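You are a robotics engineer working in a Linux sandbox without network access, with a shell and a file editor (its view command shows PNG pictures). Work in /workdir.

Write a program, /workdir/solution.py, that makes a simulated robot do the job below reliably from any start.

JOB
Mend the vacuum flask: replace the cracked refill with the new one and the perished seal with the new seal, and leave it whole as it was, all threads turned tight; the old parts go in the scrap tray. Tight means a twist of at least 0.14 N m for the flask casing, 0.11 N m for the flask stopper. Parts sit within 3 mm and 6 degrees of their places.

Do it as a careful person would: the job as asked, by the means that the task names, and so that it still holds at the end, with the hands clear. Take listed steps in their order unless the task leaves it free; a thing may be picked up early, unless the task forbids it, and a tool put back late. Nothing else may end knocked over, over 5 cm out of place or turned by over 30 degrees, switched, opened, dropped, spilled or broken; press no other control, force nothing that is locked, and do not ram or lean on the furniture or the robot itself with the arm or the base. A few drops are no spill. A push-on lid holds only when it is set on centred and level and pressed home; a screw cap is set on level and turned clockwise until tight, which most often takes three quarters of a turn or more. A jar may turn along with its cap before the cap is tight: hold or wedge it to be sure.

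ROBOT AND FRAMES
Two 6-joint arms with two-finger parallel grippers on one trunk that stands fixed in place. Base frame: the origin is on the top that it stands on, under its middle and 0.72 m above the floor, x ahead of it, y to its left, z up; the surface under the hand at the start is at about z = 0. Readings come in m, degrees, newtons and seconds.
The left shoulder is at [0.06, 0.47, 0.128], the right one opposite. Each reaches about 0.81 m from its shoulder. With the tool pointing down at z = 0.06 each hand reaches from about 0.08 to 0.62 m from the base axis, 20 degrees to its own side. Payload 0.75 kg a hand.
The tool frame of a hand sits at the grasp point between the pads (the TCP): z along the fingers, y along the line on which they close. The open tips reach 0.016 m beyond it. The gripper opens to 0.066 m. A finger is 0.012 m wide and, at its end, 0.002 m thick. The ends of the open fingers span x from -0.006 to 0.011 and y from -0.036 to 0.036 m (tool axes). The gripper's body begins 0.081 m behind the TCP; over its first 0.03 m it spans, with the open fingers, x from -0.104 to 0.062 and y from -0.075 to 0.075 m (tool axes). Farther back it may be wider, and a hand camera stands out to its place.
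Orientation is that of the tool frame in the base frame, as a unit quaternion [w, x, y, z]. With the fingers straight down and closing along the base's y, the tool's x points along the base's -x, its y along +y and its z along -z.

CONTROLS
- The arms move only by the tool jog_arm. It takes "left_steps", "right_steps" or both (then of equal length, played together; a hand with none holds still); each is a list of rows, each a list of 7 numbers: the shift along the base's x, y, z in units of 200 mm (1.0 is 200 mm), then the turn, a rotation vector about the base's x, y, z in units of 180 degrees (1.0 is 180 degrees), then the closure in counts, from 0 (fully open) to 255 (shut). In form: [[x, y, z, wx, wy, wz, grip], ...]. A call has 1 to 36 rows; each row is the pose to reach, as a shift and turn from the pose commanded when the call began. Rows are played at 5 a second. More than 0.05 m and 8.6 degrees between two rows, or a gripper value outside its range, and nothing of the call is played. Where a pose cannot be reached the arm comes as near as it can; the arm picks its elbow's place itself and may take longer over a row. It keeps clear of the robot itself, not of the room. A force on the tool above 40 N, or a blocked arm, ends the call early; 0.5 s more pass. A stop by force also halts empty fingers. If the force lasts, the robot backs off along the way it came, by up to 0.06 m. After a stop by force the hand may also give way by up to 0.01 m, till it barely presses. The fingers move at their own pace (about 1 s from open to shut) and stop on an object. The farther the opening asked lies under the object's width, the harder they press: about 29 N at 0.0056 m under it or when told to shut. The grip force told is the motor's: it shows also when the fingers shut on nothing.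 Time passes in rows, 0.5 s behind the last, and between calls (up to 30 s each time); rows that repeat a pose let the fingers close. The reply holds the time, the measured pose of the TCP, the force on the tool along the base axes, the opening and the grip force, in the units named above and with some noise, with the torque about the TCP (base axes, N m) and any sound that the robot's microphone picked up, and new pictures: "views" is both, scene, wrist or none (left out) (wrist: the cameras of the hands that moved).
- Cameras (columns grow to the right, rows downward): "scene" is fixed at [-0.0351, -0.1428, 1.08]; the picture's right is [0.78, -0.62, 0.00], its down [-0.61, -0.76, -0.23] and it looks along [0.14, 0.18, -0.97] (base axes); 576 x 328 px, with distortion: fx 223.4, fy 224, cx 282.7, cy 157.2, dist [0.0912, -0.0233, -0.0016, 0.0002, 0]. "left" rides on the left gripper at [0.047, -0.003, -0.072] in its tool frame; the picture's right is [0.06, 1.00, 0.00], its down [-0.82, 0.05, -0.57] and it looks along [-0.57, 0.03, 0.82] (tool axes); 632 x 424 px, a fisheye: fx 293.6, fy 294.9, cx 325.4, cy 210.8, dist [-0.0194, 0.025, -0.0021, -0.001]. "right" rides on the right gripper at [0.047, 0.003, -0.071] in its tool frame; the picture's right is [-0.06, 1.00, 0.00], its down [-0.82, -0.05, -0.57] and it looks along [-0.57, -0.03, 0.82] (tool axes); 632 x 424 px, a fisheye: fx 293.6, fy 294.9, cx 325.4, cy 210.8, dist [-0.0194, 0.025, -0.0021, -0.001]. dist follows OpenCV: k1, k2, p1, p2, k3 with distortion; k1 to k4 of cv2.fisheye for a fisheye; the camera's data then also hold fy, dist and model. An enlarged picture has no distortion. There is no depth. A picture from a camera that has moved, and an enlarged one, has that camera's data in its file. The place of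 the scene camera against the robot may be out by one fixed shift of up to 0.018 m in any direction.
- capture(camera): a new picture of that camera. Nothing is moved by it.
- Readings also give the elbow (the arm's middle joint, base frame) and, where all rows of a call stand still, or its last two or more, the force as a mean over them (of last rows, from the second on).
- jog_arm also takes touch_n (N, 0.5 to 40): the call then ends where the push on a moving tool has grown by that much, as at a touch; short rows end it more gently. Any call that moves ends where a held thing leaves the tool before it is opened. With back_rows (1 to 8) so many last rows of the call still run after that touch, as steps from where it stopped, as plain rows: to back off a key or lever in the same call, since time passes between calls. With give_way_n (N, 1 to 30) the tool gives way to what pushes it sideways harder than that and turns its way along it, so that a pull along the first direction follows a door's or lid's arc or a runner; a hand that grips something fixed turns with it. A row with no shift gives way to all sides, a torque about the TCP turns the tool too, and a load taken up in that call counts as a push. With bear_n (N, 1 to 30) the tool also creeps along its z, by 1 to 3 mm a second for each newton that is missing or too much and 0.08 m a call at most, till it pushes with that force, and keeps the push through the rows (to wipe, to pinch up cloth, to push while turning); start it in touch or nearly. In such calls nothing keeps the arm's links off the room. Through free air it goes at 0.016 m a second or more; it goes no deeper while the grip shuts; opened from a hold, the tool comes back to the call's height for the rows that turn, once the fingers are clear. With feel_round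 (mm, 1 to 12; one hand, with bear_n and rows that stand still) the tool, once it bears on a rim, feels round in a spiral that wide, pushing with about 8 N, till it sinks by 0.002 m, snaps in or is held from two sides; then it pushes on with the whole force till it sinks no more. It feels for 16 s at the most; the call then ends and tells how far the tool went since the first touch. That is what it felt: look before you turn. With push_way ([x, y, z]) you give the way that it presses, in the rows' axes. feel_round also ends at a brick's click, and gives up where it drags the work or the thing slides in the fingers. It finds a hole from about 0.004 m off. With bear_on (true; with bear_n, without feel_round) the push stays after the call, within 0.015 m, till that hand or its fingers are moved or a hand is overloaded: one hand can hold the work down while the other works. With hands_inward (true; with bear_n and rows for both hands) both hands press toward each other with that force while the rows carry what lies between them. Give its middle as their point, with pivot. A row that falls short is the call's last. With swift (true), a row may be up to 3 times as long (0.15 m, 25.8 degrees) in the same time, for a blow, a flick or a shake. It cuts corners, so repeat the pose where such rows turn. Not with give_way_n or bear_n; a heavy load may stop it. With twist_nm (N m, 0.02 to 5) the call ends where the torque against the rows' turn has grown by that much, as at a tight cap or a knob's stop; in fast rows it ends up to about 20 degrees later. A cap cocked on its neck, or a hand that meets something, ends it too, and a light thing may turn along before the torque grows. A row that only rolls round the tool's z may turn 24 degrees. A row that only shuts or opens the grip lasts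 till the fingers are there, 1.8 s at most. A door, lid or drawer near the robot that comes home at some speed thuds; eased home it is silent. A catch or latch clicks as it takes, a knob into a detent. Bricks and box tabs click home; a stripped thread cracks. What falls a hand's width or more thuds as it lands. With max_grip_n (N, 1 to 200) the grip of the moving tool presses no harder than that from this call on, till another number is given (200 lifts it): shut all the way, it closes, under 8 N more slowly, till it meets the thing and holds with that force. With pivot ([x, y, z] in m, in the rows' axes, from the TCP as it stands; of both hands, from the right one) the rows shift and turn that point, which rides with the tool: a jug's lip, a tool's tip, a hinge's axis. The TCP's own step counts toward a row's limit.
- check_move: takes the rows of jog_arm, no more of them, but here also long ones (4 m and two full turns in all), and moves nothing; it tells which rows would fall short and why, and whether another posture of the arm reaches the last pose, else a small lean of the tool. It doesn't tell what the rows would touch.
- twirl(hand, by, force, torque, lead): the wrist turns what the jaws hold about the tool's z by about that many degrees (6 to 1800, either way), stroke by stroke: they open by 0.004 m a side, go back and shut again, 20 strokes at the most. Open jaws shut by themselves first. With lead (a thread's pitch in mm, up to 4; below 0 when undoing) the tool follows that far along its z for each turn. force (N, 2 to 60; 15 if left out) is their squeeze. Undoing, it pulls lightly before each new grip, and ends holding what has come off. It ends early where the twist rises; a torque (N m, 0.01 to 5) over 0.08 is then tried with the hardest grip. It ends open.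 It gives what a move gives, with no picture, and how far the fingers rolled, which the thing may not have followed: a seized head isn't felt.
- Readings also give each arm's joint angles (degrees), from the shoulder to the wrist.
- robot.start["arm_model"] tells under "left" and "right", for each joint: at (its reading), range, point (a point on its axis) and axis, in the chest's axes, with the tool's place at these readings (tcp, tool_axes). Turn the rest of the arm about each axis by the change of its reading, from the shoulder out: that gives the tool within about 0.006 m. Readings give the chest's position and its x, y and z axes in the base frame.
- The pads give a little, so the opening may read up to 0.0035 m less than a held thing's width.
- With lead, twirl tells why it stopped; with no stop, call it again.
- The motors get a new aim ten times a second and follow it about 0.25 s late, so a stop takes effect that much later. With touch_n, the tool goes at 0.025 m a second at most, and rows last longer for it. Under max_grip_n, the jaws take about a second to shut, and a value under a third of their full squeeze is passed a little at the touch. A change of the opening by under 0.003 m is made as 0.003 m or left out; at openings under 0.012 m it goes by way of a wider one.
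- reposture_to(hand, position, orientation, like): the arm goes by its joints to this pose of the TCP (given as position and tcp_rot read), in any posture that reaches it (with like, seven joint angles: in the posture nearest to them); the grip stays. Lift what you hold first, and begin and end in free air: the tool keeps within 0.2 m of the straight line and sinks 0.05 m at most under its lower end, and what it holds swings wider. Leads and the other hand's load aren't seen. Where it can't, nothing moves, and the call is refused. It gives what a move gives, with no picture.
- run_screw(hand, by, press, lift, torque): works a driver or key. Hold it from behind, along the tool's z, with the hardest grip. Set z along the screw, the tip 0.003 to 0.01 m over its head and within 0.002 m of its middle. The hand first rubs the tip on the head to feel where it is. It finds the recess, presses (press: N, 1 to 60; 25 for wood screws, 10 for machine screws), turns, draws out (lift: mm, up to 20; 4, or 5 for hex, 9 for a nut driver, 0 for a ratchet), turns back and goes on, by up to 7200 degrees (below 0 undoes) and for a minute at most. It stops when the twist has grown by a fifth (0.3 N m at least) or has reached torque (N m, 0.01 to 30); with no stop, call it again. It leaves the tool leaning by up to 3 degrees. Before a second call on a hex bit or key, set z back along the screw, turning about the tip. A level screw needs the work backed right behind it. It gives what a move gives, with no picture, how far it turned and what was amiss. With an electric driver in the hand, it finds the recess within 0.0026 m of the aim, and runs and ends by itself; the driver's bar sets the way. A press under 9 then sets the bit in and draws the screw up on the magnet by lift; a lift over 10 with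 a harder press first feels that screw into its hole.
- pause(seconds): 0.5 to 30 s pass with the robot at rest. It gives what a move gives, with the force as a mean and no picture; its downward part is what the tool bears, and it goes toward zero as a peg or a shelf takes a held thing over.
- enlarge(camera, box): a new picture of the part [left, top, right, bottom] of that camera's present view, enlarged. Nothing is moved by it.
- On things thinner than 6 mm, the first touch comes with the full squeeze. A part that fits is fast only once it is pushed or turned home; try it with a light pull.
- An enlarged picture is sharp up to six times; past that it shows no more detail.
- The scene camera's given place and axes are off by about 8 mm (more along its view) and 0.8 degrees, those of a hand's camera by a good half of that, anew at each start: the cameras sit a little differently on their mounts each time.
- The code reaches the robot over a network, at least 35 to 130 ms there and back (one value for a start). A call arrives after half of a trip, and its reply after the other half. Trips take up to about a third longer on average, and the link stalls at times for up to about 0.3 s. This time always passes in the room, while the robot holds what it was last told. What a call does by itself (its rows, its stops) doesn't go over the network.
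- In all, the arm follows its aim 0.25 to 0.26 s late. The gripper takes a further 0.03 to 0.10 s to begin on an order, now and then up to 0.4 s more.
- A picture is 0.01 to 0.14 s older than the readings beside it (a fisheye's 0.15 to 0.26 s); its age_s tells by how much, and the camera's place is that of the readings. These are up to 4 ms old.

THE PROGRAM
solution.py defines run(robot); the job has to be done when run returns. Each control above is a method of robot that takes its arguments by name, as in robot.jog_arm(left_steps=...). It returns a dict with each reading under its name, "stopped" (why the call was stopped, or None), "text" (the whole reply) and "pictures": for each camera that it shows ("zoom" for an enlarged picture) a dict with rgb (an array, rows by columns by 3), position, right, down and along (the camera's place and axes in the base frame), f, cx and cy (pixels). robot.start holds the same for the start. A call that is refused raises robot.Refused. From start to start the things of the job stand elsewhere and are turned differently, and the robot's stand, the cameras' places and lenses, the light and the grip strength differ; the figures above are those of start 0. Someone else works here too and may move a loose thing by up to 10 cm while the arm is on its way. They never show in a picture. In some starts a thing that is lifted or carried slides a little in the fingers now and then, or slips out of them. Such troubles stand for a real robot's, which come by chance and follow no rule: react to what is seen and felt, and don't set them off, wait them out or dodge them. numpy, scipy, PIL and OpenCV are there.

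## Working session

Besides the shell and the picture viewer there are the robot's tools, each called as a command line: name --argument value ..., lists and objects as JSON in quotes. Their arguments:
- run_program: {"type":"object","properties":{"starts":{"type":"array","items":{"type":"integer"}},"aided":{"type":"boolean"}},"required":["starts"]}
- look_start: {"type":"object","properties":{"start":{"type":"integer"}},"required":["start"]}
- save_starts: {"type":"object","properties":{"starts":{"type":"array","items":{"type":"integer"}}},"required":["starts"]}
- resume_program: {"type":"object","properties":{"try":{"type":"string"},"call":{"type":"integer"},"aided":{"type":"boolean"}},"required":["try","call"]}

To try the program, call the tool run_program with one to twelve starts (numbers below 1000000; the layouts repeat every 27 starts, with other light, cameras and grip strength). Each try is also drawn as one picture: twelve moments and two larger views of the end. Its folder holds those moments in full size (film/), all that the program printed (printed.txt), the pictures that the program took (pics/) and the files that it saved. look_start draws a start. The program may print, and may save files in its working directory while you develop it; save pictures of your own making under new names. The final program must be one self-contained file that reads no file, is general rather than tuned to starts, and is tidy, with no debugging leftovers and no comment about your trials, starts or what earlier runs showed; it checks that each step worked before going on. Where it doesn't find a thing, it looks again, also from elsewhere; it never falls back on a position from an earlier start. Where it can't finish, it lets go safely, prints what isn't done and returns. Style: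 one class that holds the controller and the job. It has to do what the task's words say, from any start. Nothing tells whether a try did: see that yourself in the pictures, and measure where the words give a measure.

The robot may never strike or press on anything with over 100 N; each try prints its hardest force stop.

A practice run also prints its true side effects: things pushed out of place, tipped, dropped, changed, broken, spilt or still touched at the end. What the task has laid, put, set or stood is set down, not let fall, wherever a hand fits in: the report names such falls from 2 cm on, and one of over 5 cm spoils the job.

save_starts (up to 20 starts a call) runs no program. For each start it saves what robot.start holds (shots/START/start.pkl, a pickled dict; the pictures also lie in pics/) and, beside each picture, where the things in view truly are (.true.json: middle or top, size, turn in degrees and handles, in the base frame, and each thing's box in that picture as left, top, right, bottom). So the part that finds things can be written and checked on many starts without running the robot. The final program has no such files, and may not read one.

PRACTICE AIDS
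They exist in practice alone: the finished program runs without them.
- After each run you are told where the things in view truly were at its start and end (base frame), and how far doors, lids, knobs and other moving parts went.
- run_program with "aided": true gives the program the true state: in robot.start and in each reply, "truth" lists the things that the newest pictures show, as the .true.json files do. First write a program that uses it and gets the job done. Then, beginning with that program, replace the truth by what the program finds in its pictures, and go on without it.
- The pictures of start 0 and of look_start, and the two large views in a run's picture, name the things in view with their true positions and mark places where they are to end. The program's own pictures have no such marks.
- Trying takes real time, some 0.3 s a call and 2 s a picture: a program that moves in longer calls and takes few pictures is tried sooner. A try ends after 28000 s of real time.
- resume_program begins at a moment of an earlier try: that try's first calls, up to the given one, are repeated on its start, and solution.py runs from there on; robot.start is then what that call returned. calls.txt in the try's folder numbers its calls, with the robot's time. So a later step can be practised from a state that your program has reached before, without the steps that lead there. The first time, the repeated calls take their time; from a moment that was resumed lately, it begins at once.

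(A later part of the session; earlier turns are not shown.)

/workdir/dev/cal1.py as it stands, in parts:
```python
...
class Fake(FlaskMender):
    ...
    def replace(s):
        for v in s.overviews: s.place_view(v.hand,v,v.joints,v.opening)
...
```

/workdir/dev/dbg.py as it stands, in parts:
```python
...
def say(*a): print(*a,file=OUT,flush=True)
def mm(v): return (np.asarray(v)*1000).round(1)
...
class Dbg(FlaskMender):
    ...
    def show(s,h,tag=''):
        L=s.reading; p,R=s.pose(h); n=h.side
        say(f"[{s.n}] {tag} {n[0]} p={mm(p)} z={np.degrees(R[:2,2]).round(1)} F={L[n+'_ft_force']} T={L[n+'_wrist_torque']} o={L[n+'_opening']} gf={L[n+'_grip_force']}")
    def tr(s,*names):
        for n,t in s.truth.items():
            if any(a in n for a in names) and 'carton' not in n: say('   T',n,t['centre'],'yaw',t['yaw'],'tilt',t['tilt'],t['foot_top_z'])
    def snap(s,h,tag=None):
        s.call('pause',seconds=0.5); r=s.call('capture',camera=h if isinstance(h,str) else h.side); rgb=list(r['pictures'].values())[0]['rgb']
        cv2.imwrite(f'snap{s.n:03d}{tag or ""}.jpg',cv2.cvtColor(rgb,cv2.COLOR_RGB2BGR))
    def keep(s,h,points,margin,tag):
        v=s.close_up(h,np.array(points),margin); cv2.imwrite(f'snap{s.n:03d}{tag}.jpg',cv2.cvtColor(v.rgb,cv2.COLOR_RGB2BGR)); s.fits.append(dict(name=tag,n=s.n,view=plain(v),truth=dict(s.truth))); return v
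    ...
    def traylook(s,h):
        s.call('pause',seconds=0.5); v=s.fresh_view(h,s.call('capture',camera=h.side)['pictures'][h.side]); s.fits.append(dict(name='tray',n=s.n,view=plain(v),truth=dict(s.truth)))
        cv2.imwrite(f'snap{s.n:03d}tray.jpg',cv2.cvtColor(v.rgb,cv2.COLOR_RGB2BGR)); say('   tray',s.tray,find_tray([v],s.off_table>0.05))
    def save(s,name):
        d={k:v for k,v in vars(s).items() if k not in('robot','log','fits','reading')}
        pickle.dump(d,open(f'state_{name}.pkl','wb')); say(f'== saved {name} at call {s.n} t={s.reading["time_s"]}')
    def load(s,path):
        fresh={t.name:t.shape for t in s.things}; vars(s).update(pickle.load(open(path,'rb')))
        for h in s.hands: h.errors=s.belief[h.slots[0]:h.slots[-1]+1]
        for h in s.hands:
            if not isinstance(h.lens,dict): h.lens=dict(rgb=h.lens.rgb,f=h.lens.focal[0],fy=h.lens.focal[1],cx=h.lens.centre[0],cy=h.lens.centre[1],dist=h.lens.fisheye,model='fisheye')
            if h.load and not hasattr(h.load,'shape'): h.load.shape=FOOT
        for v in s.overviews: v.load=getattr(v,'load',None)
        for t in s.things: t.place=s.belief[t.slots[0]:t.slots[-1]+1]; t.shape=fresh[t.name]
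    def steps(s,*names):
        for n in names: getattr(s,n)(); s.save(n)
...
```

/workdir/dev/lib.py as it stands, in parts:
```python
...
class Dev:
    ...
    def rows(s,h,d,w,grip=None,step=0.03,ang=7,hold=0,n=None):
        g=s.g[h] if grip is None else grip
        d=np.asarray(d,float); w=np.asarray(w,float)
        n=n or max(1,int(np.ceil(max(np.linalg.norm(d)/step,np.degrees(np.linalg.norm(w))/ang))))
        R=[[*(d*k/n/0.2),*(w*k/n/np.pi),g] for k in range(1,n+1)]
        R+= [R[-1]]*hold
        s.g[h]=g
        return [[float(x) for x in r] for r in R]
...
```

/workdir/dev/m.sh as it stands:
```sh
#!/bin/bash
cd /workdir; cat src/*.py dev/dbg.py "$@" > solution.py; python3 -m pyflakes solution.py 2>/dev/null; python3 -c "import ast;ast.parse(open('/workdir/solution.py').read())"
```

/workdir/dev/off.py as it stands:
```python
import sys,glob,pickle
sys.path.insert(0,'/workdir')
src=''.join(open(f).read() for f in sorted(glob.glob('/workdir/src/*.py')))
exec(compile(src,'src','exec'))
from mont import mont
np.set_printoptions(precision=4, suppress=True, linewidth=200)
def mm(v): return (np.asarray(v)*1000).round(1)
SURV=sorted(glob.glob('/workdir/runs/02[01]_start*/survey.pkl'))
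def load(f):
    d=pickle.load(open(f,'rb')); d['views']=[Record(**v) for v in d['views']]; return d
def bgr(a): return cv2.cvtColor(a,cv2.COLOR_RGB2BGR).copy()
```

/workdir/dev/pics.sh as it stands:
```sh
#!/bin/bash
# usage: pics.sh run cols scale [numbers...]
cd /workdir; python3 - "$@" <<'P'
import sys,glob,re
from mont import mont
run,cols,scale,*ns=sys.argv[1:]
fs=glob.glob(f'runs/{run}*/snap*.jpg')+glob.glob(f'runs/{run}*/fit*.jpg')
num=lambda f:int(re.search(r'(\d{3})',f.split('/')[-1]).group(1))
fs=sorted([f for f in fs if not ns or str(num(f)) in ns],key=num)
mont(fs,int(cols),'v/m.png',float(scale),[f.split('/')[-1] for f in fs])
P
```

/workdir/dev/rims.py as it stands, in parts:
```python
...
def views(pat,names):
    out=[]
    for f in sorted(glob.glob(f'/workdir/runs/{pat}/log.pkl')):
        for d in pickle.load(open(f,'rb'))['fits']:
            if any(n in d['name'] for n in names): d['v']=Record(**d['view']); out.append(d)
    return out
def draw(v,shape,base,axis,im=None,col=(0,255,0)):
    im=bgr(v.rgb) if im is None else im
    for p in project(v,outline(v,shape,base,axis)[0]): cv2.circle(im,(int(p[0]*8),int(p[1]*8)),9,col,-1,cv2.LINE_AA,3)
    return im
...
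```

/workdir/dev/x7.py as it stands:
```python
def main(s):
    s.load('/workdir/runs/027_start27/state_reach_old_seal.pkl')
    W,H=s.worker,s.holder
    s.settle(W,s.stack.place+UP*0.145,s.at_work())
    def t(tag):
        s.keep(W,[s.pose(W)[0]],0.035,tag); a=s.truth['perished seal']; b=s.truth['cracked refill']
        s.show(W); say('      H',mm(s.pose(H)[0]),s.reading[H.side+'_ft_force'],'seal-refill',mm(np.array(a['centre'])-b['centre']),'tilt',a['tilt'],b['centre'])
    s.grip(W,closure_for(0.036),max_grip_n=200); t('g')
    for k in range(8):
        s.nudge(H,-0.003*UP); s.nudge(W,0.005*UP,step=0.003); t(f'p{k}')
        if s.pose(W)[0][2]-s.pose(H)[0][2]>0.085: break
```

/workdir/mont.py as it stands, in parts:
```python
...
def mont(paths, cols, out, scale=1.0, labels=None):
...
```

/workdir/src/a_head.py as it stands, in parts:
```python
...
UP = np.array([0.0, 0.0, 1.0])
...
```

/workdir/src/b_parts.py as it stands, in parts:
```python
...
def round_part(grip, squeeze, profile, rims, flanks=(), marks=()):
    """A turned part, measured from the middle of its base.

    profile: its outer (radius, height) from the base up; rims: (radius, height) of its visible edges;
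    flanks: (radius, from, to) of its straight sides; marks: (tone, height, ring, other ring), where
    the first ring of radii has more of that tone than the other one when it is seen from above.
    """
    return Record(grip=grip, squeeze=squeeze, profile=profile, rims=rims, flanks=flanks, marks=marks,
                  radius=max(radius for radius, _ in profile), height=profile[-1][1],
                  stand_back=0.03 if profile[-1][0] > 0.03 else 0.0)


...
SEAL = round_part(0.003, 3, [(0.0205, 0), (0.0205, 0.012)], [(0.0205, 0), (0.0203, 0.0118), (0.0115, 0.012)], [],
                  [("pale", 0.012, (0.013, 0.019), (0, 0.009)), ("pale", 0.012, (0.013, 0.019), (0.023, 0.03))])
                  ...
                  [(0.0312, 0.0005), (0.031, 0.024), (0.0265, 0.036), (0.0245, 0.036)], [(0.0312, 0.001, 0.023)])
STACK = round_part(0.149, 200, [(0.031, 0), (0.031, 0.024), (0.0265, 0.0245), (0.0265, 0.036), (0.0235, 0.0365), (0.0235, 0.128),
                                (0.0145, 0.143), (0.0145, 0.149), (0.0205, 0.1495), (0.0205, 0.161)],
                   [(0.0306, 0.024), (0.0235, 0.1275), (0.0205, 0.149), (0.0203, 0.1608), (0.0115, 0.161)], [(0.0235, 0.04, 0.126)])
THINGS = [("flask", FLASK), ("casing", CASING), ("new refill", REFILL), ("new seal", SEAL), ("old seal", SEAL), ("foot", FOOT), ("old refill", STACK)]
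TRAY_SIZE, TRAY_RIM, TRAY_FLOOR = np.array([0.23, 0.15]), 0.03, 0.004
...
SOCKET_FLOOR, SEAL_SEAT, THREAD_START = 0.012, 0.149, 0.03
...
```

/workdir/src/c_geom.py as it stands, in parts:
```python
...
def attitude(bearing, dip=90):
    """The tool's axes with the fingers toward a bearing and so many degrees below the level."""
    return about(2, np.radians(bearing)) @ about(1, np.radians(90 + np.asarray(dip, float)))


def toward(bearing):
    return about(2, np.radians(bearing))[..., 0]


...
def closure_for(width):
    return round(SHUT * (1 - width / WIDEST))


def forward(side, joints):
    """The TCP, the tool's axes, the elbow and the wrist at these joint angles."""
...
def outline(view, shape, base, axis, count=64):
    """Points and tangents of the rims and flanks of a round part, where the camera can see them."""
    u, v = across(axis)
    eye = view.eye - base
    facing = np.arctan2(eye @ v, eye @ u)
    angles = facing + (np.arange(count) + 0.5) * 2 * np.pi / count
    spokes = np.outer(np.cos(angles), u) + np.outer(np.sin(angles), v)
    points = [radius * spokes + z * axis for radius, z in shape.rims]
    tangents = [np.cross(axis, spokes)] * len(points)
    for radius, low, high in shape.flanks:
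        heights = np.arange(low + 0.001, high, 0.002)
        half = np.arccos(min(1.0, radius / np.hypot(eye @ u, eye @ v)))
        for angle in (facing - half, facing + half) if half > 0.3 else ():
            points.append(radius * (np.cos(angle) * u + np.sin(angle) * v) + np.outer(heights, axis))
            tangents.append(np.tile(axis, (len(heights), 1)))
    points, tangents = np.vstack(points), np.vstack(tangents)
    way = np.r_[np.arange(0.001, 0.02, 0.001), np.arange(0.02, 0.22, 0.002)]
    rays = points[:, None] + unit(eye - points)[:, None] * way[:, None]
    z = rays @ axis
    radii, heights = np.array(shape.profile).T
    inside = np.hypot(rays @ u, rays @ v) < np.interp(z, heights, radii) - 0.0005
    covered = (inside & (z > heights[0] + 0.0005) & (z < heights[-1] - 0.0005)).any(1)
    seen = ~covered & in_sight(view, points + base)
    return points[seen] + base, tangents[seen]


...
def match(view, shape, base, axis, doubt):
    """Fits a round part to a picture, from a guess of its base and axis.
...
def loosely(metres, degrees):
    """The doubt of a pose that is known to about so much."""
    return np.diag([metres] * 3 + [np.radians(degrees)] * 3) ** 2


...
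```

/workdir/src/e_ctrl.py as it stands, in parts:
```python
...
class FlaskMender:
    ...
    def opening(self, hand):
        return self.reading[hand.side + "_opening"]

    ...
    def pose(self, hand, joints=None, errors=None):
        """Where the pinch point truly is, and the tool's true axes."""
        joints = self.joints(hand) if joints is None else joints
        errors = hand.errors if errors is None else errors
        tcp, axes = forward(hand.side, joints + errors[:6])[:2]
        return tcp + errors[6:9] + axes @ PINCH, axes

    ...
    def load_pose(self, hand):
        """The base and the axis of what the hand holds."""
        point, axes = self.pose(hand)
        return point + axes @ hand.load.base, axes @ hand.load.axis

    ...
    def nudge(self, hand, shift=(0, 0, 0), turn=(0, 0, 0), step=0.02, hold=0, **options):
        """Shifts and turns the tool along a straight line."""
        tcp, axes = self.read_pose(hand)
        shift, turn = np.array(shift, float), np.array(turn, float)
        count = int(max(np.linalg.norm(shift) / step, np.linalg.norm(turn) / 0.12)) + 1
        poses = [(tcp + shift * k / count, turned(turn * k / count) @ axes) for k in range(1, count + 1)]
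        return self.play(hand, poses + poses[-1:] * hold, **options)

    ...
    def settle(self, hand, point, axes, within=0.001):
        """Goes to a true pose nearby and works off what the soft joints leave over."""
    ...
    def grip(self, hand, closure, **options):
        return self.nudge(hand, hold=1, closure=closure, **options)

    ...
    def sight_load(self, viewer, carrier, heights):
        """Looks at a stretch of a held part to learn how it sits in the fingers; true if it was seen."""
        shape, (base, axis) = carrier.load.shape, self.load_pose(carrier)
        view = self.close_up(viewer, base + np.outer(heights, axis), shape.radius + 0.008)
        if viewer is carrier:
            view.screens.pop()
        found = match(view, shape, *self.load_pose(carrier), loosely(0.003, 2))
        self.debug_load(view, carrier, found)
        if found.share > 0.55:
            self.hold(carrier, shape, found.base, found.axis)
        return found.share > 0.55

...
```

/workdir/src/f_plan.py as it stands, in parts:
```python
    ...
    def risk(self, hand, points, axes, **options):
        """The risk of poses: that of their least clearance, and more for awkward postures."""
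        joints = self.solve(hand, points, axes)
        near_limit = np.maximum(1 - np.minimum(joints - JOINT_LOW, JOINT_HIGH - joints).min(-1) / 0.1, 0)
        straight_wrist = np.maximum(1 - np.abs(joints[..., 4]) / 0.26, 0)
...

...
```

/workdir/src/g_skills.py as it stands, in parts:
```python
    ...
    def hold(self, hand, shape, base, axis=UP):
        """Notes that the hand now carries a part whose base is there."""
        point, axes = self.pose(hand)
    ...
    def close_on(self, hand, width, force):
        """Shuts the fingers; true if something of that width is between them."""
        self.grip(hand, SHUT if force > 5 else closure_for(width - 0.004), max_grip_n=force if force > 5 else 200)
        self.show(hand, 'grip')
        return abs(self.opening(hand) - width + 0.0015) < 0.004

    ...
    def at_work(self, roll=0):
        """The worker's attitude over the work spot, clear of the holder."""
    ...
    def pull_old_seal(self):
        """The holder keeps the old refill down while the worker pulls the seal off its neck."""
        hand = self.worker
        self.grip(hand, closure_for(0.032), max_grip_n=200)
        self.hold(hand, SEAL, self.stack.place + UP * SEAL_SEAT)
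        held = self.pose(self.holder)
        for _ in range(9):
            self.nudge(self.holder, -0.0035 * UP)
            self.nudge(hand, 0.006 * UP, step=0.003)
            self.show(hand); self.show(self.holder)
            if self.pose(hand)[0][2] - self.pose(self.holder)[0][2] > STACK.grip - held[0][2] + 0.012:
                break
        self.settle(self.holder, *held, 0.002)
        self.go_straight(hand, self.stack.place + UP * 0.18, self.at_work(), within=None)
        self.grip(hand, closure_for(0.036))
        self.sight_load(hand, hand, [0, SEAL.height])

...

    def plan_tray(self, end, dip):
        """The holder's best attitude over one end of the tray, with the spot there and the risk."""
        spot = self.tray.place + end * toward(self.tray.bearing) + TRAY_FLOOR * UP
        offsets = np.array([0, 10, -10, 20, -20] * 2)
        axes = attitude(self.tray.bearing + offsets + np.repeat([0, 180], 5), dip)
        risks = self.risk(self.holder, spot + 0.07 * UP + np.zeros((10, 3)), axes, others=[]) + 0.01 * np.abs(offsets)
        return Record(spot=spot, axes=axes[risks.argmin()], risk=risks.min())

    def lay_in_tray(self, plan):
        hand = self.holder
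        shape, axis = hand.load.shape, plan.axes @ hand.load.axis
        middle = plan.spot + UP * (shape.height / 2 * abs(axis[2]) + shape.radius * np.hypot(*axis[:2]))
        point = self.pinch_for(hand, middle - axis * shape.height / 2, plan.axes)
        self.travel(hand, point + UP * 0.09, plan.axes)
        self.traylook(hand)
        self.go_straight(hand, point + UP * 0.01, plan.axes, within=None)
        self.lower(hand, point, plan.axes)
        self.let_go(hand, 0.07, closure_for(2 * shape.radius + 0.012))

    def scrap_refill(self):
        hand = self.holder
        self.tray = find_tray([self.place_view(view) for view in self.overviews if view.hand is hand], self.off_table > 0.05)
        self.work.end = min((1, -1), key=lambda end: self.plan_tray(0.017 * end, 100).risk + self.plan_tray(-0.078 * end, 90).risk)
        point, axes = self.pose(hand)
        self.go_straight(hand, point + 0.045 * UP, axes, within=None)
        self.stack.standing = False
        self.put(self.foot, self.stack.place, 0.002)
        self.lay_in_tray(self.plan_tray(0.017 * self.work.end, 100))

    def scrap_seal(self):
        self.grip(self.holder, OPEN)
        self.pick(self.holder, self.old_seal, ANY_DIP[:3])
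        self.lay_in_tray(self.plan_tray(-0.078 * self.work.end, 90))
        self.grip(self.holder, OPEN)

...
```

View /workdir/v/m.png

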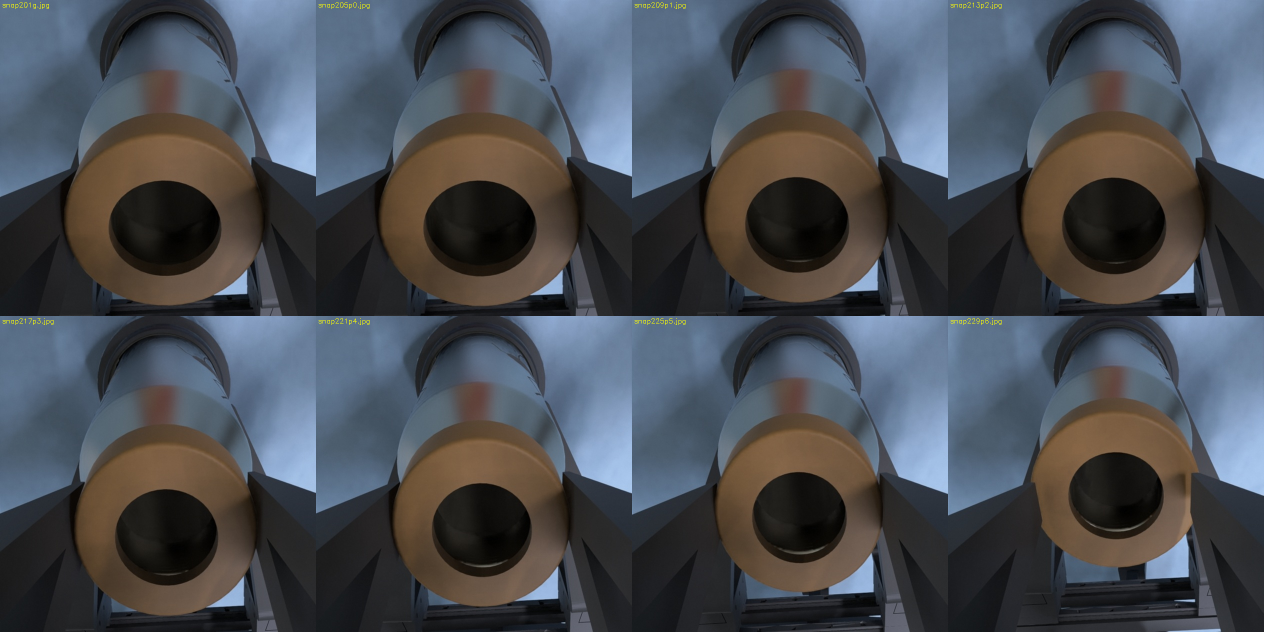

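```bash
cd /workdir && sed -i 's/UP\*0.145/UP*0.144/; s/closure_for(0.036)/closure_for(0.032)/; s/range(8)/range(10)/; s/>0.085: break/>0.087: break/' dev/x7.py && dev/m.sh dev/x7.py
```

```text
(no output)
```

resume_program --try "027_start27" --call 191 --aided true

```text
start 27: the program ran to its end; ended at 318 s after 38 calls; force stops 0; side effects: vac refill old is still touched; vac seal old is still touched; picture: runs/029_start27/film.png
truly, at the start (base frame, m): flask foot middle [0.109, -0.063, 0.018], turned -128.0 degrees; new refill middle [0.13, -0.18, 0.073], turned 154.0 degrees; new seal middle [-0.007, -0.247, 0.006], turned 104.0 degrees; flask casing middle [0.109, -0.063, 0.103], turned -128.0 degrees; flask cup middle [0.109, -0.063, 0.179], turned -128.0 degrees; scrap tray top [0.128, 0.215, 0.004], turned -118.0 degrees; leaflet middle [0.479, 0.143, 0.133], turned -79.0 degrees; scrap tray middle [0.128, 0.215, 0.015], turned -118.0 degrees; mug middle [0.55, -0.37, 0.048], turned 110.0 degrees
truly, at the end (base frame, m): flask foot middle [0.235, -0.116, 0.018], turned -147.0 degrees; new refill middle [0.13, -0.18, 0.073], turned 154.0 degrees; new seal middle [-0.007, -0.247, 0.006], turned 104.0 degrees; flask casing middle [0.271, -0.217, 0.079], turned -143.0 degrees; flask cup middle [0.271, -0.217, 0.155], turned -143.0 degrees; cracked refill middle [0.235, -0.116, 0.085], turned -151.0 degrees; perished seal middle [0.235, -0.115, 0.176], turned -149.0 degrees; scrap tray top [0.128, 0.215, 0.004], turned -118.0 degrees; leaflet middle [0.479, 0.143, 0.133], turned -79.0 degrees; scrap tray middle [0.128, 0.215, 0.015], turned -118.0 degrees; mug middle [0.55, -0.37, 0.048], turned 110.0 degrees
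```

```bash
cd /workdir; cut -c1-200 runs/029*/out.txt; dev/pics.sh 029 4 0.4
```

```text
[201]  r p=[ 236.2 -109.7  143.5] z=[-0.1 -0.2] F=[0.4, 0.8, 0.5] T=[0.01, 0.13, -0.01] o=0.0388 gf=32.2
      H [ 237.4 -113.8   79.5] [0.4, -0.9, 2.3] seal-refill [ 0.  0. 70.] tilt 1 [0.235, -0.113, 0.085]
[205]  r p=[ 236.2 -110.1  145.2] z=[-0.3 -0.4] F=[-0.8, -1.0, -2.8] T=[0.12, -0.05, -0.05] o=0.0388 gf=32.3
      H [ 237.2 -114.    81. ] [-0.6, 0.4, 3.5] seal-refill [ 0.  0. 70.] tilt 0 [0.235, -0.114, 0.087]
[209]  r p=[ 236.3 -111.3  148.5] z=[-0.4 -0.7] F=[-1.6, -0.9, -9.9] T=[0.24, -0.11, -0.2] o=0.0355 gf=20.3
      H [ 236.7 -114.8   82.8] [-0.6, -0.4, 6.6] seal-refill [ 0.  0. 72.] tilt 0 [0.235, -0.115, 0.088]
[213]  r p=[ 236.2 -111.8  152.2] z=[-0.6 -1. ] F=[-2.0, -4.4, -7.9] T=[0.15, -0.03, -0.05] o=0.0357 gf=19.9
      H [ 236.9 -116.1   84.9] [-1.5, 0.3, 6.5] seal-refill [ 0.  1. 74.] tilt 1 [0.235, -0.116, 0.09]
   !! [215] jog_arm ['stopped in row 2 (right hand): the held thing left the tool; the commanded pose is now the measured one']
[217]  r p=[ 237.1 -111.2  158.1] z=[-0.5 -0.8] F=[1.0, 0.2, 0.5] T=[0.01, -0.02, 0.0] o=0.0323 gf=1.5
      H [ 237.  -115.4   78.8] [-0.3, -0.6, -0.5] seal-refill [ 0.  1. 81.] tilt 1 [0.235, -0.115, 0.085]
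[221]  r p=[ 236.5 -112.4  159.1] z=[-0.6 -1.1] F=[-1.0, -1.7, 0.8] T=[0.13, -0.07, 0.0] o=0.0323 gf=1.4
      H [ 236.8 -115.8   79.3] [0.2, 0.5, 1.8] seal-refill [ 0.  0. 82.] tilt 1 [0.235, -0.115, 0.085]
[225]  r p=[ 236.5 -112.1  164.1] z=[-0.7 -1.1] F=[-1.1, -2.0, -2.9] T=[0.14, -0.07, -0.03] o=0.0321 gf=1.4
      H [ 236.8 -115.8   78.9] [-0.5, 1.9, 3.4] seal-refill [ 0.  1. 87.] tilt 1 [0.235, -0.116, 0.085]
[229]  r p=[ 236.8 -112.2  168.3] z=[-0.7 -1.2] F=[-1.1, -1.5, -2.8] T=[0.17, -0.01, 0.03] o=0.0321 gf=1.6
      H [ 236.8 -116.1   78.9] [-0.8, 2.7, 3.9] seal-refill [ 0.  1. 91.] tilt 1 [0.235, -0.116, 0.085]
```

View /workdir/v/m.png

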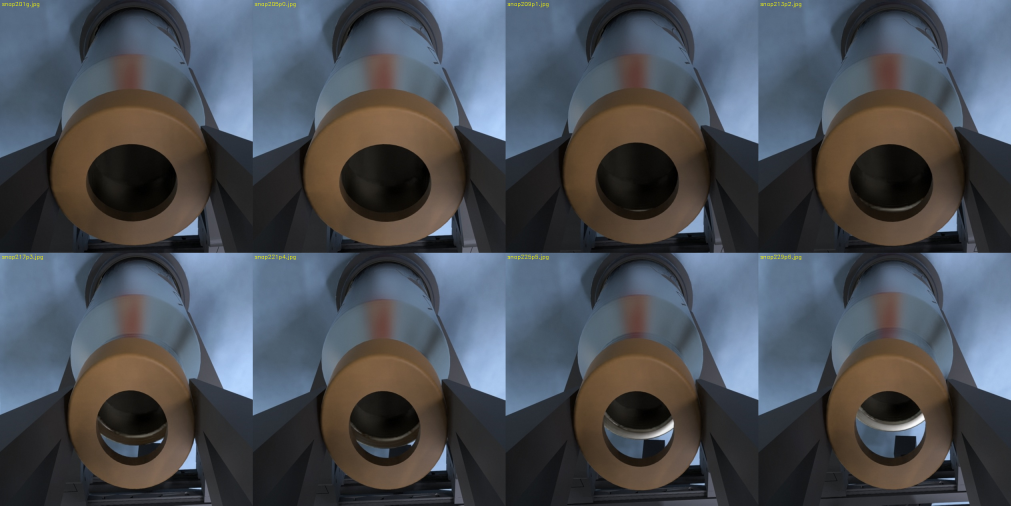

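```bash
cd /workdir && python3 - <<'E'
p='/workdir/src/c_geom.py'; t=open(p).read()
t=t.replace('''    points = [radius * spokes + z * axis for''','''    spokes -= np.outer(spokes @ shape.dent, shape.dent)
    points = [radius * spokes + z * axis for''')
t=t.replace("    inside = np.hypot(rays @ u, rays @ v) <","    rays = rays + (rays @ shape.dent)[..., None] * shape.dent / (1 - shape.dent @ shape.dent)\n    inside = np.hypot(rays @ u, rays @ v) <")
open(p,'w').write(t)
p='/workdir/src/b_parts.py'; t=open(p).read()
t=t.replace("marks=marks,\n","marks=marks, dent=np.zeros(3),\n")
open(p,'w').write(t)
E
cd dev && python3 - <<'E'
from rims import *
V=views('029*',['p6','p4'])
ims=[]
for d in V:
    v=d['v']; y=forward('right',v.joints)[1][:,1]
    for w in (0.031,0.032,0.033,0.034,0.035):
        sh=Record(**{**vars(SEAL),'dent':y*np.sqrt(1-w/0.041)})
        f=match(v,sh,np.array([0.2368,-0.112,0.17 if 'p6' in d['name'] else 0.161]),UP,loosely(0.003,2)); print(d['name'],w,round(f.share,2),mm(f.base),np.degrees(f.axis[:2]).round(1))
        if w in(0.032,0.034): ims.append(draw(v,sh,f.base,f.axis))
mont(ims,4,'../v/m.png',0.55)
E
```

```text
p4 0.031 0.58 [ 236.3 -115.1  165.6] [3.9 6.3]
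p4 0.032 0.76 [ 236.3 -114.2  164.4] [3.  4.9]
p4 0.033 0.78 [ 235.9 -112.5  162. ] [3.9 2.9]
p4 0.034 0.78 [ 235.6 -111.   159.9] [4.3 1. ]
p4 0.035 0.75 [ 235.2 -109.1  157.4] [ 4.9 -1.4]
p6 0.031 0.62 [ 236.7 -114.8  174.8] [3.1 6.2]
p6 0.032 0.64 [ 236.3 -113.2  172.4] [4.2 4.4]
p6 0.033 0.77 [ 236.1 -112.5  171.4] [4.1 3.4]
p6 0.034 0.78 [ 235.9 -110.9  169.3] [4.1 1.4]
p6 0.035 0.76 [ 235.5 -109.   166.8] [ 4.8 -1. ]
```

View /workdir/v/m.png

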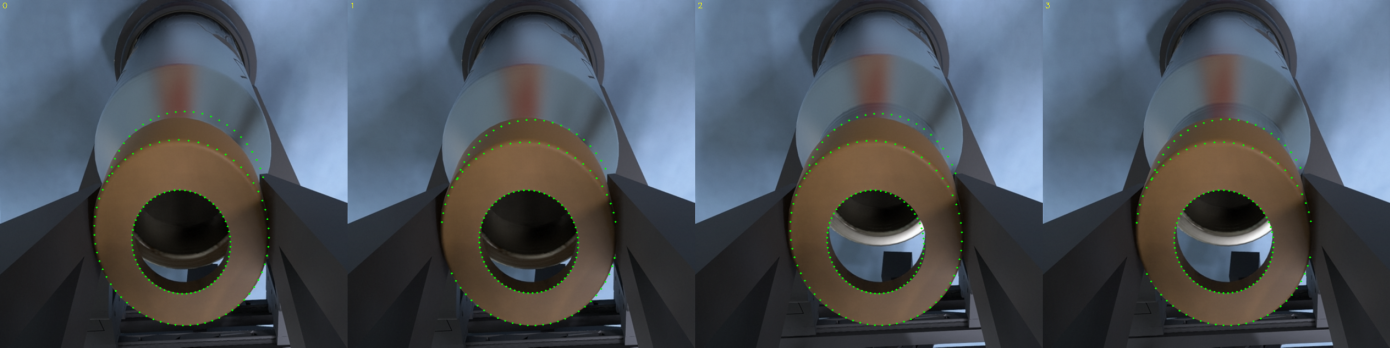

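```bash
cd /workdir && python3 - <<'E'
p='/workdir/src/g_skills.py'; t=open(p).read()
t=t.replace("self.nudge(self.holder, -0.0035 * UP)\n            self.nudge(hand, 0.006 * UP, step=0.003)\n            self.show(hand); self.show(self.holder)\n","self.nudge(self.holder, -0.004 * UP)\n            self.nudge(hand, 0.005 * UP, step=0.003)\n")
t=t.replace("STACK.grip - held[0][2] + 0.012","STACK.grip - held[0][2] + 0.014")
t=t.replace("self.hold(hand, SEAL, self.stack.place + UP * SEAL_SEAT)","self.hold(hand, SEAL, self.stack.place + UP * (STACK.grip + 0.002))")
t=t.replace("        self.grip(hand, closure_for(0.036))\n","")
t=t.replace("        self.traylook(hand)\n","")
t=t.replace("closure_for(width - 0.004)","closure_for(width - 0.0035)")
open(p,'w').write(t)
p='/workdir/src/b_parts.py'; t=open(p).read()
t=t.replace("STACK = round_part(0.149","STACK = round_part(0.144")
open(p,'w').write(t)
p='/workdir/src/e_ctrl.py'; t=open(p).read()
t=t.replace('''            view.screens.pop()
        found = match(view, shape, *self''','''            view.screens.pop()
        dent = self.pose(carrier)[1][:, 1] * np.sqrt(max(0, 1 - (self.opening(carrier) + 0.0018) / (2 * shape.radius)))
        found = match(view, Record(**{**vars(shape), "dent": dent}), *self''')
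open(p,'w').write(t)
p='/workdir/dev/dbg.py'; t=open(p).read()
t=t.replace("        for v in s.overviews: v.load","        for h in s.hands:\n            if h.load: h.load.shape=[x for _,x in THINGS if x.height==h.load.shape.height][0]\n        for v in s.overviews: v.load")
open(p,'w').write(t)
E
cat > dev/x6.py <<'E'
def main(s):
    s.load('/workdir/runs/027_start27/state_reach_old_seal.pkl')
    W,H=s.worker,s.holder
    s.settle(W,s.stack.place+UP*0.144,s.at_work())
    s.steps('pull_old_seal'); s.show(W); s.tr('perished','cracked','foot')
    s.steps('step_back','scrap_refill','hand_over_old_seal'); s.tr('perished','cracked','foot')
    s.steps('scrap_seal'); s.snap(H); s.tr('perished','cracked','foot')
    s.steps('regrip_foot','bring_refill'); s.keep(H,s.foot.place+np.outer([0.02,0.09],UP),0.035,'Hrefill'); s.keep(W,s.foot.place+np.outer([0.16,0.19],UP),0.03,'Wrefill'); s.tr('new refill','foot'); say(mm(s.foot.place),s.load_pose(W)); s.save('x')
E
dev/m.sh dev/x6.py
```

```text
(no output)
```

resume_program --try "027_start27" --call 191 --aided true

```text
start 27: the program ran to its end; ended at 375 s after 61 calls; force stops 0; side effects: none; picture: runs/030_start27/film.png
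truly, at the start (base frame, m): flask foot middle [0.109, -0.063, 0.018], turned -128.0 degrees; new refill middle [0.13, -0.18, 0.073], turned 154.0 degrees; new seal middle [-0.007, -0.247, 0.006], turned 104.0 degrees; flask casing middle [0.109, -0.063, 0.103], turned -128.0 degrees; flask cup middle [0.109, -0.063, 0.179], turned -128.0 degrees; scrap tray top [0.128, 0.215, 0.004], turned -118.0 degrees; leaflet middle [0.479, 0.143, 0.133], turned -79.0 degrees; scrap tray middle [0.128, 0.215, 0.015], turned -118.0 degrees; mug middle [0.55, -0.37, 0.048], turned 110.0 degrees
truly, at the end (base frame, m): flask foot middle [0.236, -0.101, 0.018], turned -146.0 degrees; new refill middle [0.13, -0.18, 0.073], turned 154.0 degrees; new seal middle [-0.007, -0.247, 0.006], turned 104.0 degrees; flask casing middle [0.271, -0.217, 0.079], turned -143.0 degrees; flask cup middle [0.271, -0.217, 0.155], turned -143.0 degrees; cracked refill middle [0.164, 0.199, 0.036], turned -116.0 degrees; perished seal middle [0.376, 0.157, 0.019], turned -13.0 degrees; scrap tray top [0.128, 0.215, 0.004], turned -118.0 degrees; scrap tray middle [0.128, 0.215, 0.015], turned -118.0 degrees; leaflet middle [0.479, 0.143, 0.133], turned -79.0 degrees
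```

```bash
cd /workdir; cut -c1-200 runs/030*/out.txt; dev/pics.sh 030 5 0.45
```

```text
   !! [207] jog_arm ['stopped in row 2 (right hand): the held thing left the tool; the commanded pose is now the measured one']
   [223] load r sees r 0.80 base [ 236.3 -111.   174.4] off [-1.6  1.   4. ] tilt [9.8 4.8] was [0.7 1.9]
== saved pull_old_seal at call 223 t=316.4
[223]  r p=[ 237.6 -112.2  168.6] z=[-0.9 -2.1] F=[0.3, -2.6, -22.7] T=[-0.11, 0.11, -0.21] o=0.0306 gf=27.4
   T flask foot [0.236, -0.111, 0.018] yaw -148.0 tilt 0 [0.0, 0.036]
   T cracked refill [0.237, -0.114, 0.098] yaw -152.0 tilt 2 [0.024, 0.172]
   T perished seal [0.236, -0.115, 0.181] yaw -151.0 tilt 11 [0.171, 0.191]
   [223] route right gap 5 to [ 274.3 -233.8  215. ]
== saved step_back at call 224 t=321.8
   [227] route left gap 1 to [137.3 213.7 113.3]
   !! [230] jog_arm ['heard: thud']
   !! [237] jog_arm ["stopped in row 5 (left hand): the force on the tool changed by as much as was asked; the commanded pose now lies on the row's line, as far along as the tool got"]
== saved scrap_refill at call 241 t=352.6
[ 0.205 -0.035  0.   ] 6.778753720431241e-05
   !! [244] jog_arm ["stopped in row 3 (right hand): the force on the tool changed by as much as was asked; the commanded pose now lies on the row's line, as far along as the tool got"]
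== saved hand_over_old_seal at call 248 t=367.3
   T flask foot [0.236, -0.101, 0.018] yaw -146.0 tilt 0 [0.0, 0.036]
   T cracked refill [0.164, 0.199, 0.036] yaw -116.0 tilt 82 [-0.001, 0.073]
   T perished seal [0.376, 0.157, 0.019] yaw -13.0 tilt 128 [-0.004, 0.043]
   [252] fit l old seal 0.00 off [ 3.9 -4.9  1.3] tilt [-0.   0.4]
   [252] fit l old seal 0.03 off [11.9 -3.7  2.5] tilt [-0.9  0.3]
Traceback (most recent call last):
  File "solution.py", line 1336, in run
    try: main(s)
         ~~~~^^^
  File "solution.py", line 1345, in main
    s.steps('scrap_seal'); s.snap(H); s.tr('perished','cracked','foot')
    ~~~~~~~^^^^^^^^^^^^^^
  File "solution.py", line 1331, in steps
    for n in names: getattr(s,n)(); s.save(n)
                    ~~~~~~~~~~~~^^
  File "solution.py", line 1232, in scrap_seal
    self.pick(self.holder, self.old_seal, ANY_DIP[:3])
    ~~~~~~~~~^^^^^^^^^^^^^^^^^^^^^^^^^^^^^^^^^^^^^^^^^
  File "solution.py", line 1038, in pick
    raise RuntimeError("not there")
RuntimeError: not there
```

```bash
cd /workdir && cat > dev/lg.py <<'E'
import pickle,glob,sys,numpy as np
from scipy.spatial.transform import Rotation as R
L=pickle.load(open(glob.glob(f'/workdir/runs/{sys.argv[1]}*/log.pkl')[0],'rb'))['log']; a,b=map(int,sys.argv[2:4]); both=len(sys.argv)>4
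for n,c,kw,r in L:
    if not a<=n<=b or c=='enlarge': continue
    side=[k[:-6] for k in kw if k.endswith('_steps')]
    if not side: print(n,c); continue
    s=side[0]; rows=kw[s+'_steps']
    def st(s): return f"{s[0]} p{np.round(np.array(r[s+'_position'])*1000,1)} o{r[s+'_opening']} g{r[s+'_grip_force']} F{r[s+'_ft_force']} T{r[s+'_wrist_torque']}"
    print(n,len(rows),np.round(np.array(rows[-1][:3])*200,1),round(np.linalg.norm(rows[-1][3:6])*180,1),rows[-1][6],st(s),'|'+st('left' if s=='right' else 'right')[:26] if both else '',(r['stopped'] or '')[:50])
E
python3 dev/lg.py 030 192 224 b; dev/pics.sh 030 2 0.6 223
```

```text
192 1 [ 0.   0.2 -2.9] 0.2 0 r p[ 231.6 -113.2  162. ] o0.0659 g0.1 F[0.2, 1.4, 1.9] T[-0.15, 0.11, 0.02] |l p[245.7 -97.3  91. ] o0. 
193 1 [-0.1  0.2 -1.2] 0.3 0 r p[ 232.1 -112.5  158.2] o0.0659 g0.1 F[1.0, 1.1, 1.5] T[-0.15, 0.05, 0.03] |l p[245.7 -97.2  91. ] o0. 
194 1 [-0.4 -0.3  1.5] 0.1 0 r p[ 232.  -112.6  158. ] o0.0659 g0.0 F[0.5, 0.8, 0.4] T[0.06, -0.04, 0.01] |l p[245.7 -97.2  91. ] o0. 
195 1 [-0.3 -0.2  1.6] 0.1 0 r p[ 231.  -112.5  158.1] o0.0659 g0.1 F[0.3, 0.3, -0.1] T[0.11, -0.11, -0.02] |l p[245.7 -97.2  91. ] o0. 
196 1 [ 0.4 -0.3  1.6] 0.2 0 r p[ 230.5 -113.4  158.1] o0.0659 g0.1 F[0.3, 0.5, -0.2] T[0.1, -0.12, 0.02] |l p[245.7 -97.2  91. ] o0. 
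197 1 [0.7 0.4 1.6] 0.3 0 r p[ 230.  -114.4  158.4] o0.0659 g0.1 F[-1.0, -1.3, -1.5] T[0.1, -0.01, 0.0] |l p[245.7 -97.2  91. ] o0. 
198 1 [1.1 1.1 1.3] 0.5 0 r p[ 230.7 -113.   160.2] o0.0659 g0.1 F[-0.2, -2.4, -2.7] T[0.11, 0.0, 0.04] |l p[245.7 -97.1  91. ] o0. 
199 2 [0. 0. 0.] 0.0 131 r p[ 231.3 -113.   160.5] o0.0388 g32.8 F[-0.5, 1.3, 0.8] T[-0.1, 0.12, -0.08] |l p[245.5 -97.2  91. ] o0. 
200 1 [ 0.  0. -4.] 0.0 255 l p[245.6 -97.2  91. ] o0.046 g19.2 F[0.4, -1.6, 1.2] T[0.23, 0.05, 0.11] |r p[ 231.3 -113.   160.5]  
201 2 [0. 0. 5.] 0.0 131 r p[ 231.4 -113.1  161.1] o0.0388 g32.4 F[-0.9, 0.6, -3.9] T[0.21, -0.06, -0.09] |l p[245.4 -97.2  91.5] o0. 
202 1 [ 0.  0. -4.] 0.0 255 l p[245.4 -97.4  91.7] o0.046 g18.5 F[-0.4, 0.9, 5.4] T[0.16, 0.05, 0.09] |r p[ 231.2 -113.4  161.5]  
203 2 [0. 0. 5.] 0.0 131 r p[ 231.  -114.2  164. ] o0.0355 g21.9 F[-1.8, -1.4, -9.5] T[0.19, -0.03, -0.09] |l p[245.  -98.1  92.6] o0. 
204 1 [ 0.  0. -4.] 0.0 255 l p[245.  -98.3  92.7] o0.046 g19.0 F[-0.4, 1.3, 9.8] T[0.11, 0.11, 0.06] |r p[ 230.9 -114.2  164.6]  
205 2 [0. 0. 5.] 0.0 131 r p[ 231.2 -114.8  167.4] o0.0355 g20.1 F[-1.8, -2.6, -13.2] T[0.28, -0.13, -0.17] |l p[245.2 -99.   94.4] o0. 
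206 1 [ 0.  0. -4.] 0.0 255 l p[245.3 -99.3  92.5] o0.046 g19.4 F[-1.1, 2.1, 9.7] T[-0.07, 0.04, 0.08] |r p[ 231.3 -114.7  168.2]  
207 2 [0. 0. 5.] 0.0 131 r p[ 231.5 -114.   171. ] o0.0306 g26.8 F[-0.1, 1.4, 0.1] T[-0.09, -0.01, -0.05] |l p[245.4 -99.2  90.4] o0. stopped in row 2 (right hand): the held thing left
208 1 [ 0.  0. -4.] 0.0 255 l p[245.5 -99.2  90.3] o0.0458 g18.7 F[-0.5, 1.7, 1.5] T[0.22, 0.09, 0.08] |r p[ 231.5 -114.   171. ]  
209 2 [0. 0. 5.] 0.0 131 r p[ 230.6 -114.3  172. ] o0.0306 g26.5 F[-0.8, -1.4, -6.3] T[0.23, -0.19, -0.07] |l p[244.8 -99.7  91.5] o0. 
210 1 [ 0.  0. -4.] 0.0 255 l p[244.7 -99.9  91.9] o0.0458 g18.9 F[-0.5, -0.2, 4.4] T[0.19, 0.12, 0.1] |r p[ 230.5 -114.5  172.5]  
211 2 [0. 0. 5.] 0.0 131 r p[ 229.9 -115.2  174.8] o0.0306 g26.9 F[-2.2, -2.6, -10.4] T[0.28, -0.22, -0.05] |l p[ 243.8 -101.1   94.1]  
212 1 [ 0.  0. -4.] 0.0 255 l p[ 243.8 -101.2   94.3] o0.0458 g18.3 F[-1.2, 1.7, 8.9] T[0.11, 0.1, 0.1] |r p[ 229.9 -115.3  175.1]  
213 2 [0. 0. 5.] 0.0 131 r p[ 229.8 -115.8  177.4] o0.0306 g27.4 F[-1.7, -4.6, -14.2] T[0.28, -0.26, -0.06] |l p[ 244.  -102.2   96.5]  
214 1 [ 0.  0. -4.] 0.0 255 l p[ 244.1 -102.7   96.6] o0.0458 g18.6 F[-1.3, 2.2, 12.3] T[0.1, 0.08, 0.11] |r p[ 229.8 -116.   177.6]  
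215 2 [0. 0. 5.] 0.0 131 r p[ 229.9 -116.6  180.5] o0.0306 g27.1 F[-2.1, -4.1, -16.8] T[0.3, -0.17, -0.08] |l p[ 244.6 -103.6   99.2]  
216 1 [ 0.  0. -4.] 0.0 255 l p[ 244.6 -103.7   99.2] o0.0458 g18.5 F[-1.9, 2.2, 14.5] T[0.01, 0.2, 0.09] |r p[ 229.9 -116.6  180.6]  
217 2 [0. 0. 5.] 0.0 131 r p[ 229.9 -116.8  182.9] o0.0306 g26.6 F[-3.5, -5.7, -19.3] T[0.33, -0.18, -0.1] |l p[ 244.8 -104.7  101.4]  
218 1 [  0.7   7.5 -10.4] 6.5 255 l p[ 245.2 -102.6   97.8] o0.0462 g19.5 F[0.4, -4.2, 15.2] T[-0.25, -0.08, 0.11] |r p[ 230.7 -117.7  183.1]  
219 1 [ 0.2  3.8 -4.8] 0.8 255 l p[ 244.8 -101.3   96.9] o0.0458 g18.6 F[0.1, -6.0, 18.0] T[-0.14, -0.05, 0.03] |r p[ 230.7 -117.4  182.9]  
220 1 [ 0.5  2.9 -4.1] 0.7 255 l p[243.8 -98.   91.5] o0.0462 g20.2 F[-0.2, -4.3, 16.5] T[-0.31, -0.02, 0.24] |r p[ 230.7 -116.9  182.5]  
221 3 [ 0.7  4.  13.8] 3.4 131 r p[ 232.2 -115.4  184.6] o0.0306 g27.1 F[-0.4, -2.3, -22.9] T[-0.13, 0.11, -0.24] |l p[245.8 -96.5  90.7] o0. 
222 pause
224 20 [  35.1 -119.9   46.1] 3.4 131 r p[ 268.8 -227.9  256.5] o0.0317 g0.1 F[2.9, 3.0, 2.5] T[-0.11, 0.09, 0.01] |l p[246.5 -90.7  69.4] o0. 
```

View /workdir/v/m.png

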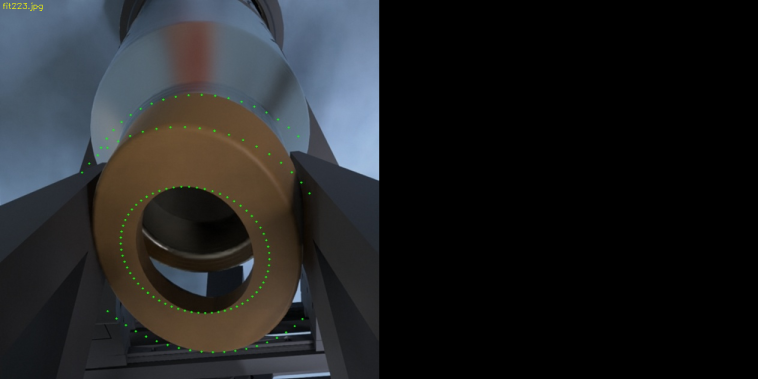

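```bash
cd /workdir && python3 - <<'E'
p='/workdir/src/g_skills.py'; t=open(p).read()
t=t.replace('''            if self.pose(hand)[0][2] - self.pose(self.holder)[0][2] > STACK.grip - held[0][2] + 0.014:
                break
''','''            if self.opening(hand) < 0.034:
                break
        self.grip(hand, closure_for(0.0355))
        self.show(hand)
''')
a=t.index("    def plan_tray"); b=t.index("    def lay_in_tray")
t=t[:a]+'''    def plan_tray(self, aside, turn, dip):
        """The holder's best attitude over a spot so far beside the tray's long axis, about so far turned from it."""
        spot = self.tray.place + aside * toward(self.tray.bearing + 90) + TRAY_FLOOR * UP
        offsets = np.array([0, 8, -8, 16, -16] * 2)
        axes = attitude(self.tray.bearing + turn + offsets + np.repeat([0, 180], 5), dip)
        risks = self.risk(self.holder, spot + 0.05 * UP + np.zeros((10, 3)), axes, others=[]) + 0.01 * np.abs(offsets)
        return Record(spot=spot, axes=axes[risks.argmin()], risk=risks.min())

'''+t[b:]
t=t.replace("self.plan_tray(0.017 * end, 100).risk + self.plan_tray(-0.078 * end, 90).risk","self.plan_tray(0.02 * end, 0, 100).risk + self.plan_tray(-0.037 * end, 90, 90).risk")
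t=t.replace("self.plan_tray(0.017 * self.work.end, 100)","self.plan_tray(0.02 * self.work.end, 0, 100)").replace("self.plan_tray(-0.078 * self.work.end, 90)","self.plan_tray(-0.037 * self.work.end, 90, 90)")
open(p,'w').write(t)
E
dev/m.sh dev/x6.py
```

```text
(no output)
```

resume_program --try "027_start27" --call 191 --aided true

```text
start 27: the program ran to its end; ended at 425 s after 100 calls; force stops 0; side effects: vac foot is still touched; picture: runs/031_start27/film.png
truly, at the start (base frame, m): flask foot middle [0.109, -0.063, 0.018], turned -128.0 degrees; new refill middle [0.13, -0.18, 0.073], turned 154.0 degrees; new seal middle [-0.007, -0.247, 0.006], turned 104.0 degrees; flask casing middle [0.109, -0.063, 0.103], turned -128.0 degrees; flask cup middle [0.109, -0.063, 0.179], turned -128.0 degrees; scrap tray top [0.128, 0.215, 0.004], turned -118.0 degrees; leaflet middle [0.479, 0.143, 0.133], turned -79.0 degrees; scrap tray middle [0.128, 0.215, 0.015], turned -118.0 degrees; mug middle [0.55, -0.37, 0.048], turned 110.0 degrees
truly, at the end (base frame, m): flask foot middle [0.234, -0.113, 0.018], turned -147.0 degrees; new refill middle [0.13, -0.18, 0.073], turned 154.0 degrees; new seal middle [-0.007, -0.247, 0.006], turned 104.0 degrees; flask casing middle [0.271, -0.217, 0.079], turned -143.0 degrees; flask cup middle [0.271, -0.217, 0.155], turned -143.0 degrees; cracked refill middle [0.147, 0.232, 0.028], turned 62.0 degrees; perished seal middle [0.16, 0.034, 0.006], turned -174.0 degrees; scrap tray top [0.132, 0.213, 0.004], turned -118.0 degrees; scrap tray middle [0.132, 0.213, 0.015], turned -118.0 degrees; leaflet middle [0.479, 0.143, 0.133], turned -79.0 degrees; mug middle [0.55, -0.37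, 0.048], turned 110.0 degrees
```

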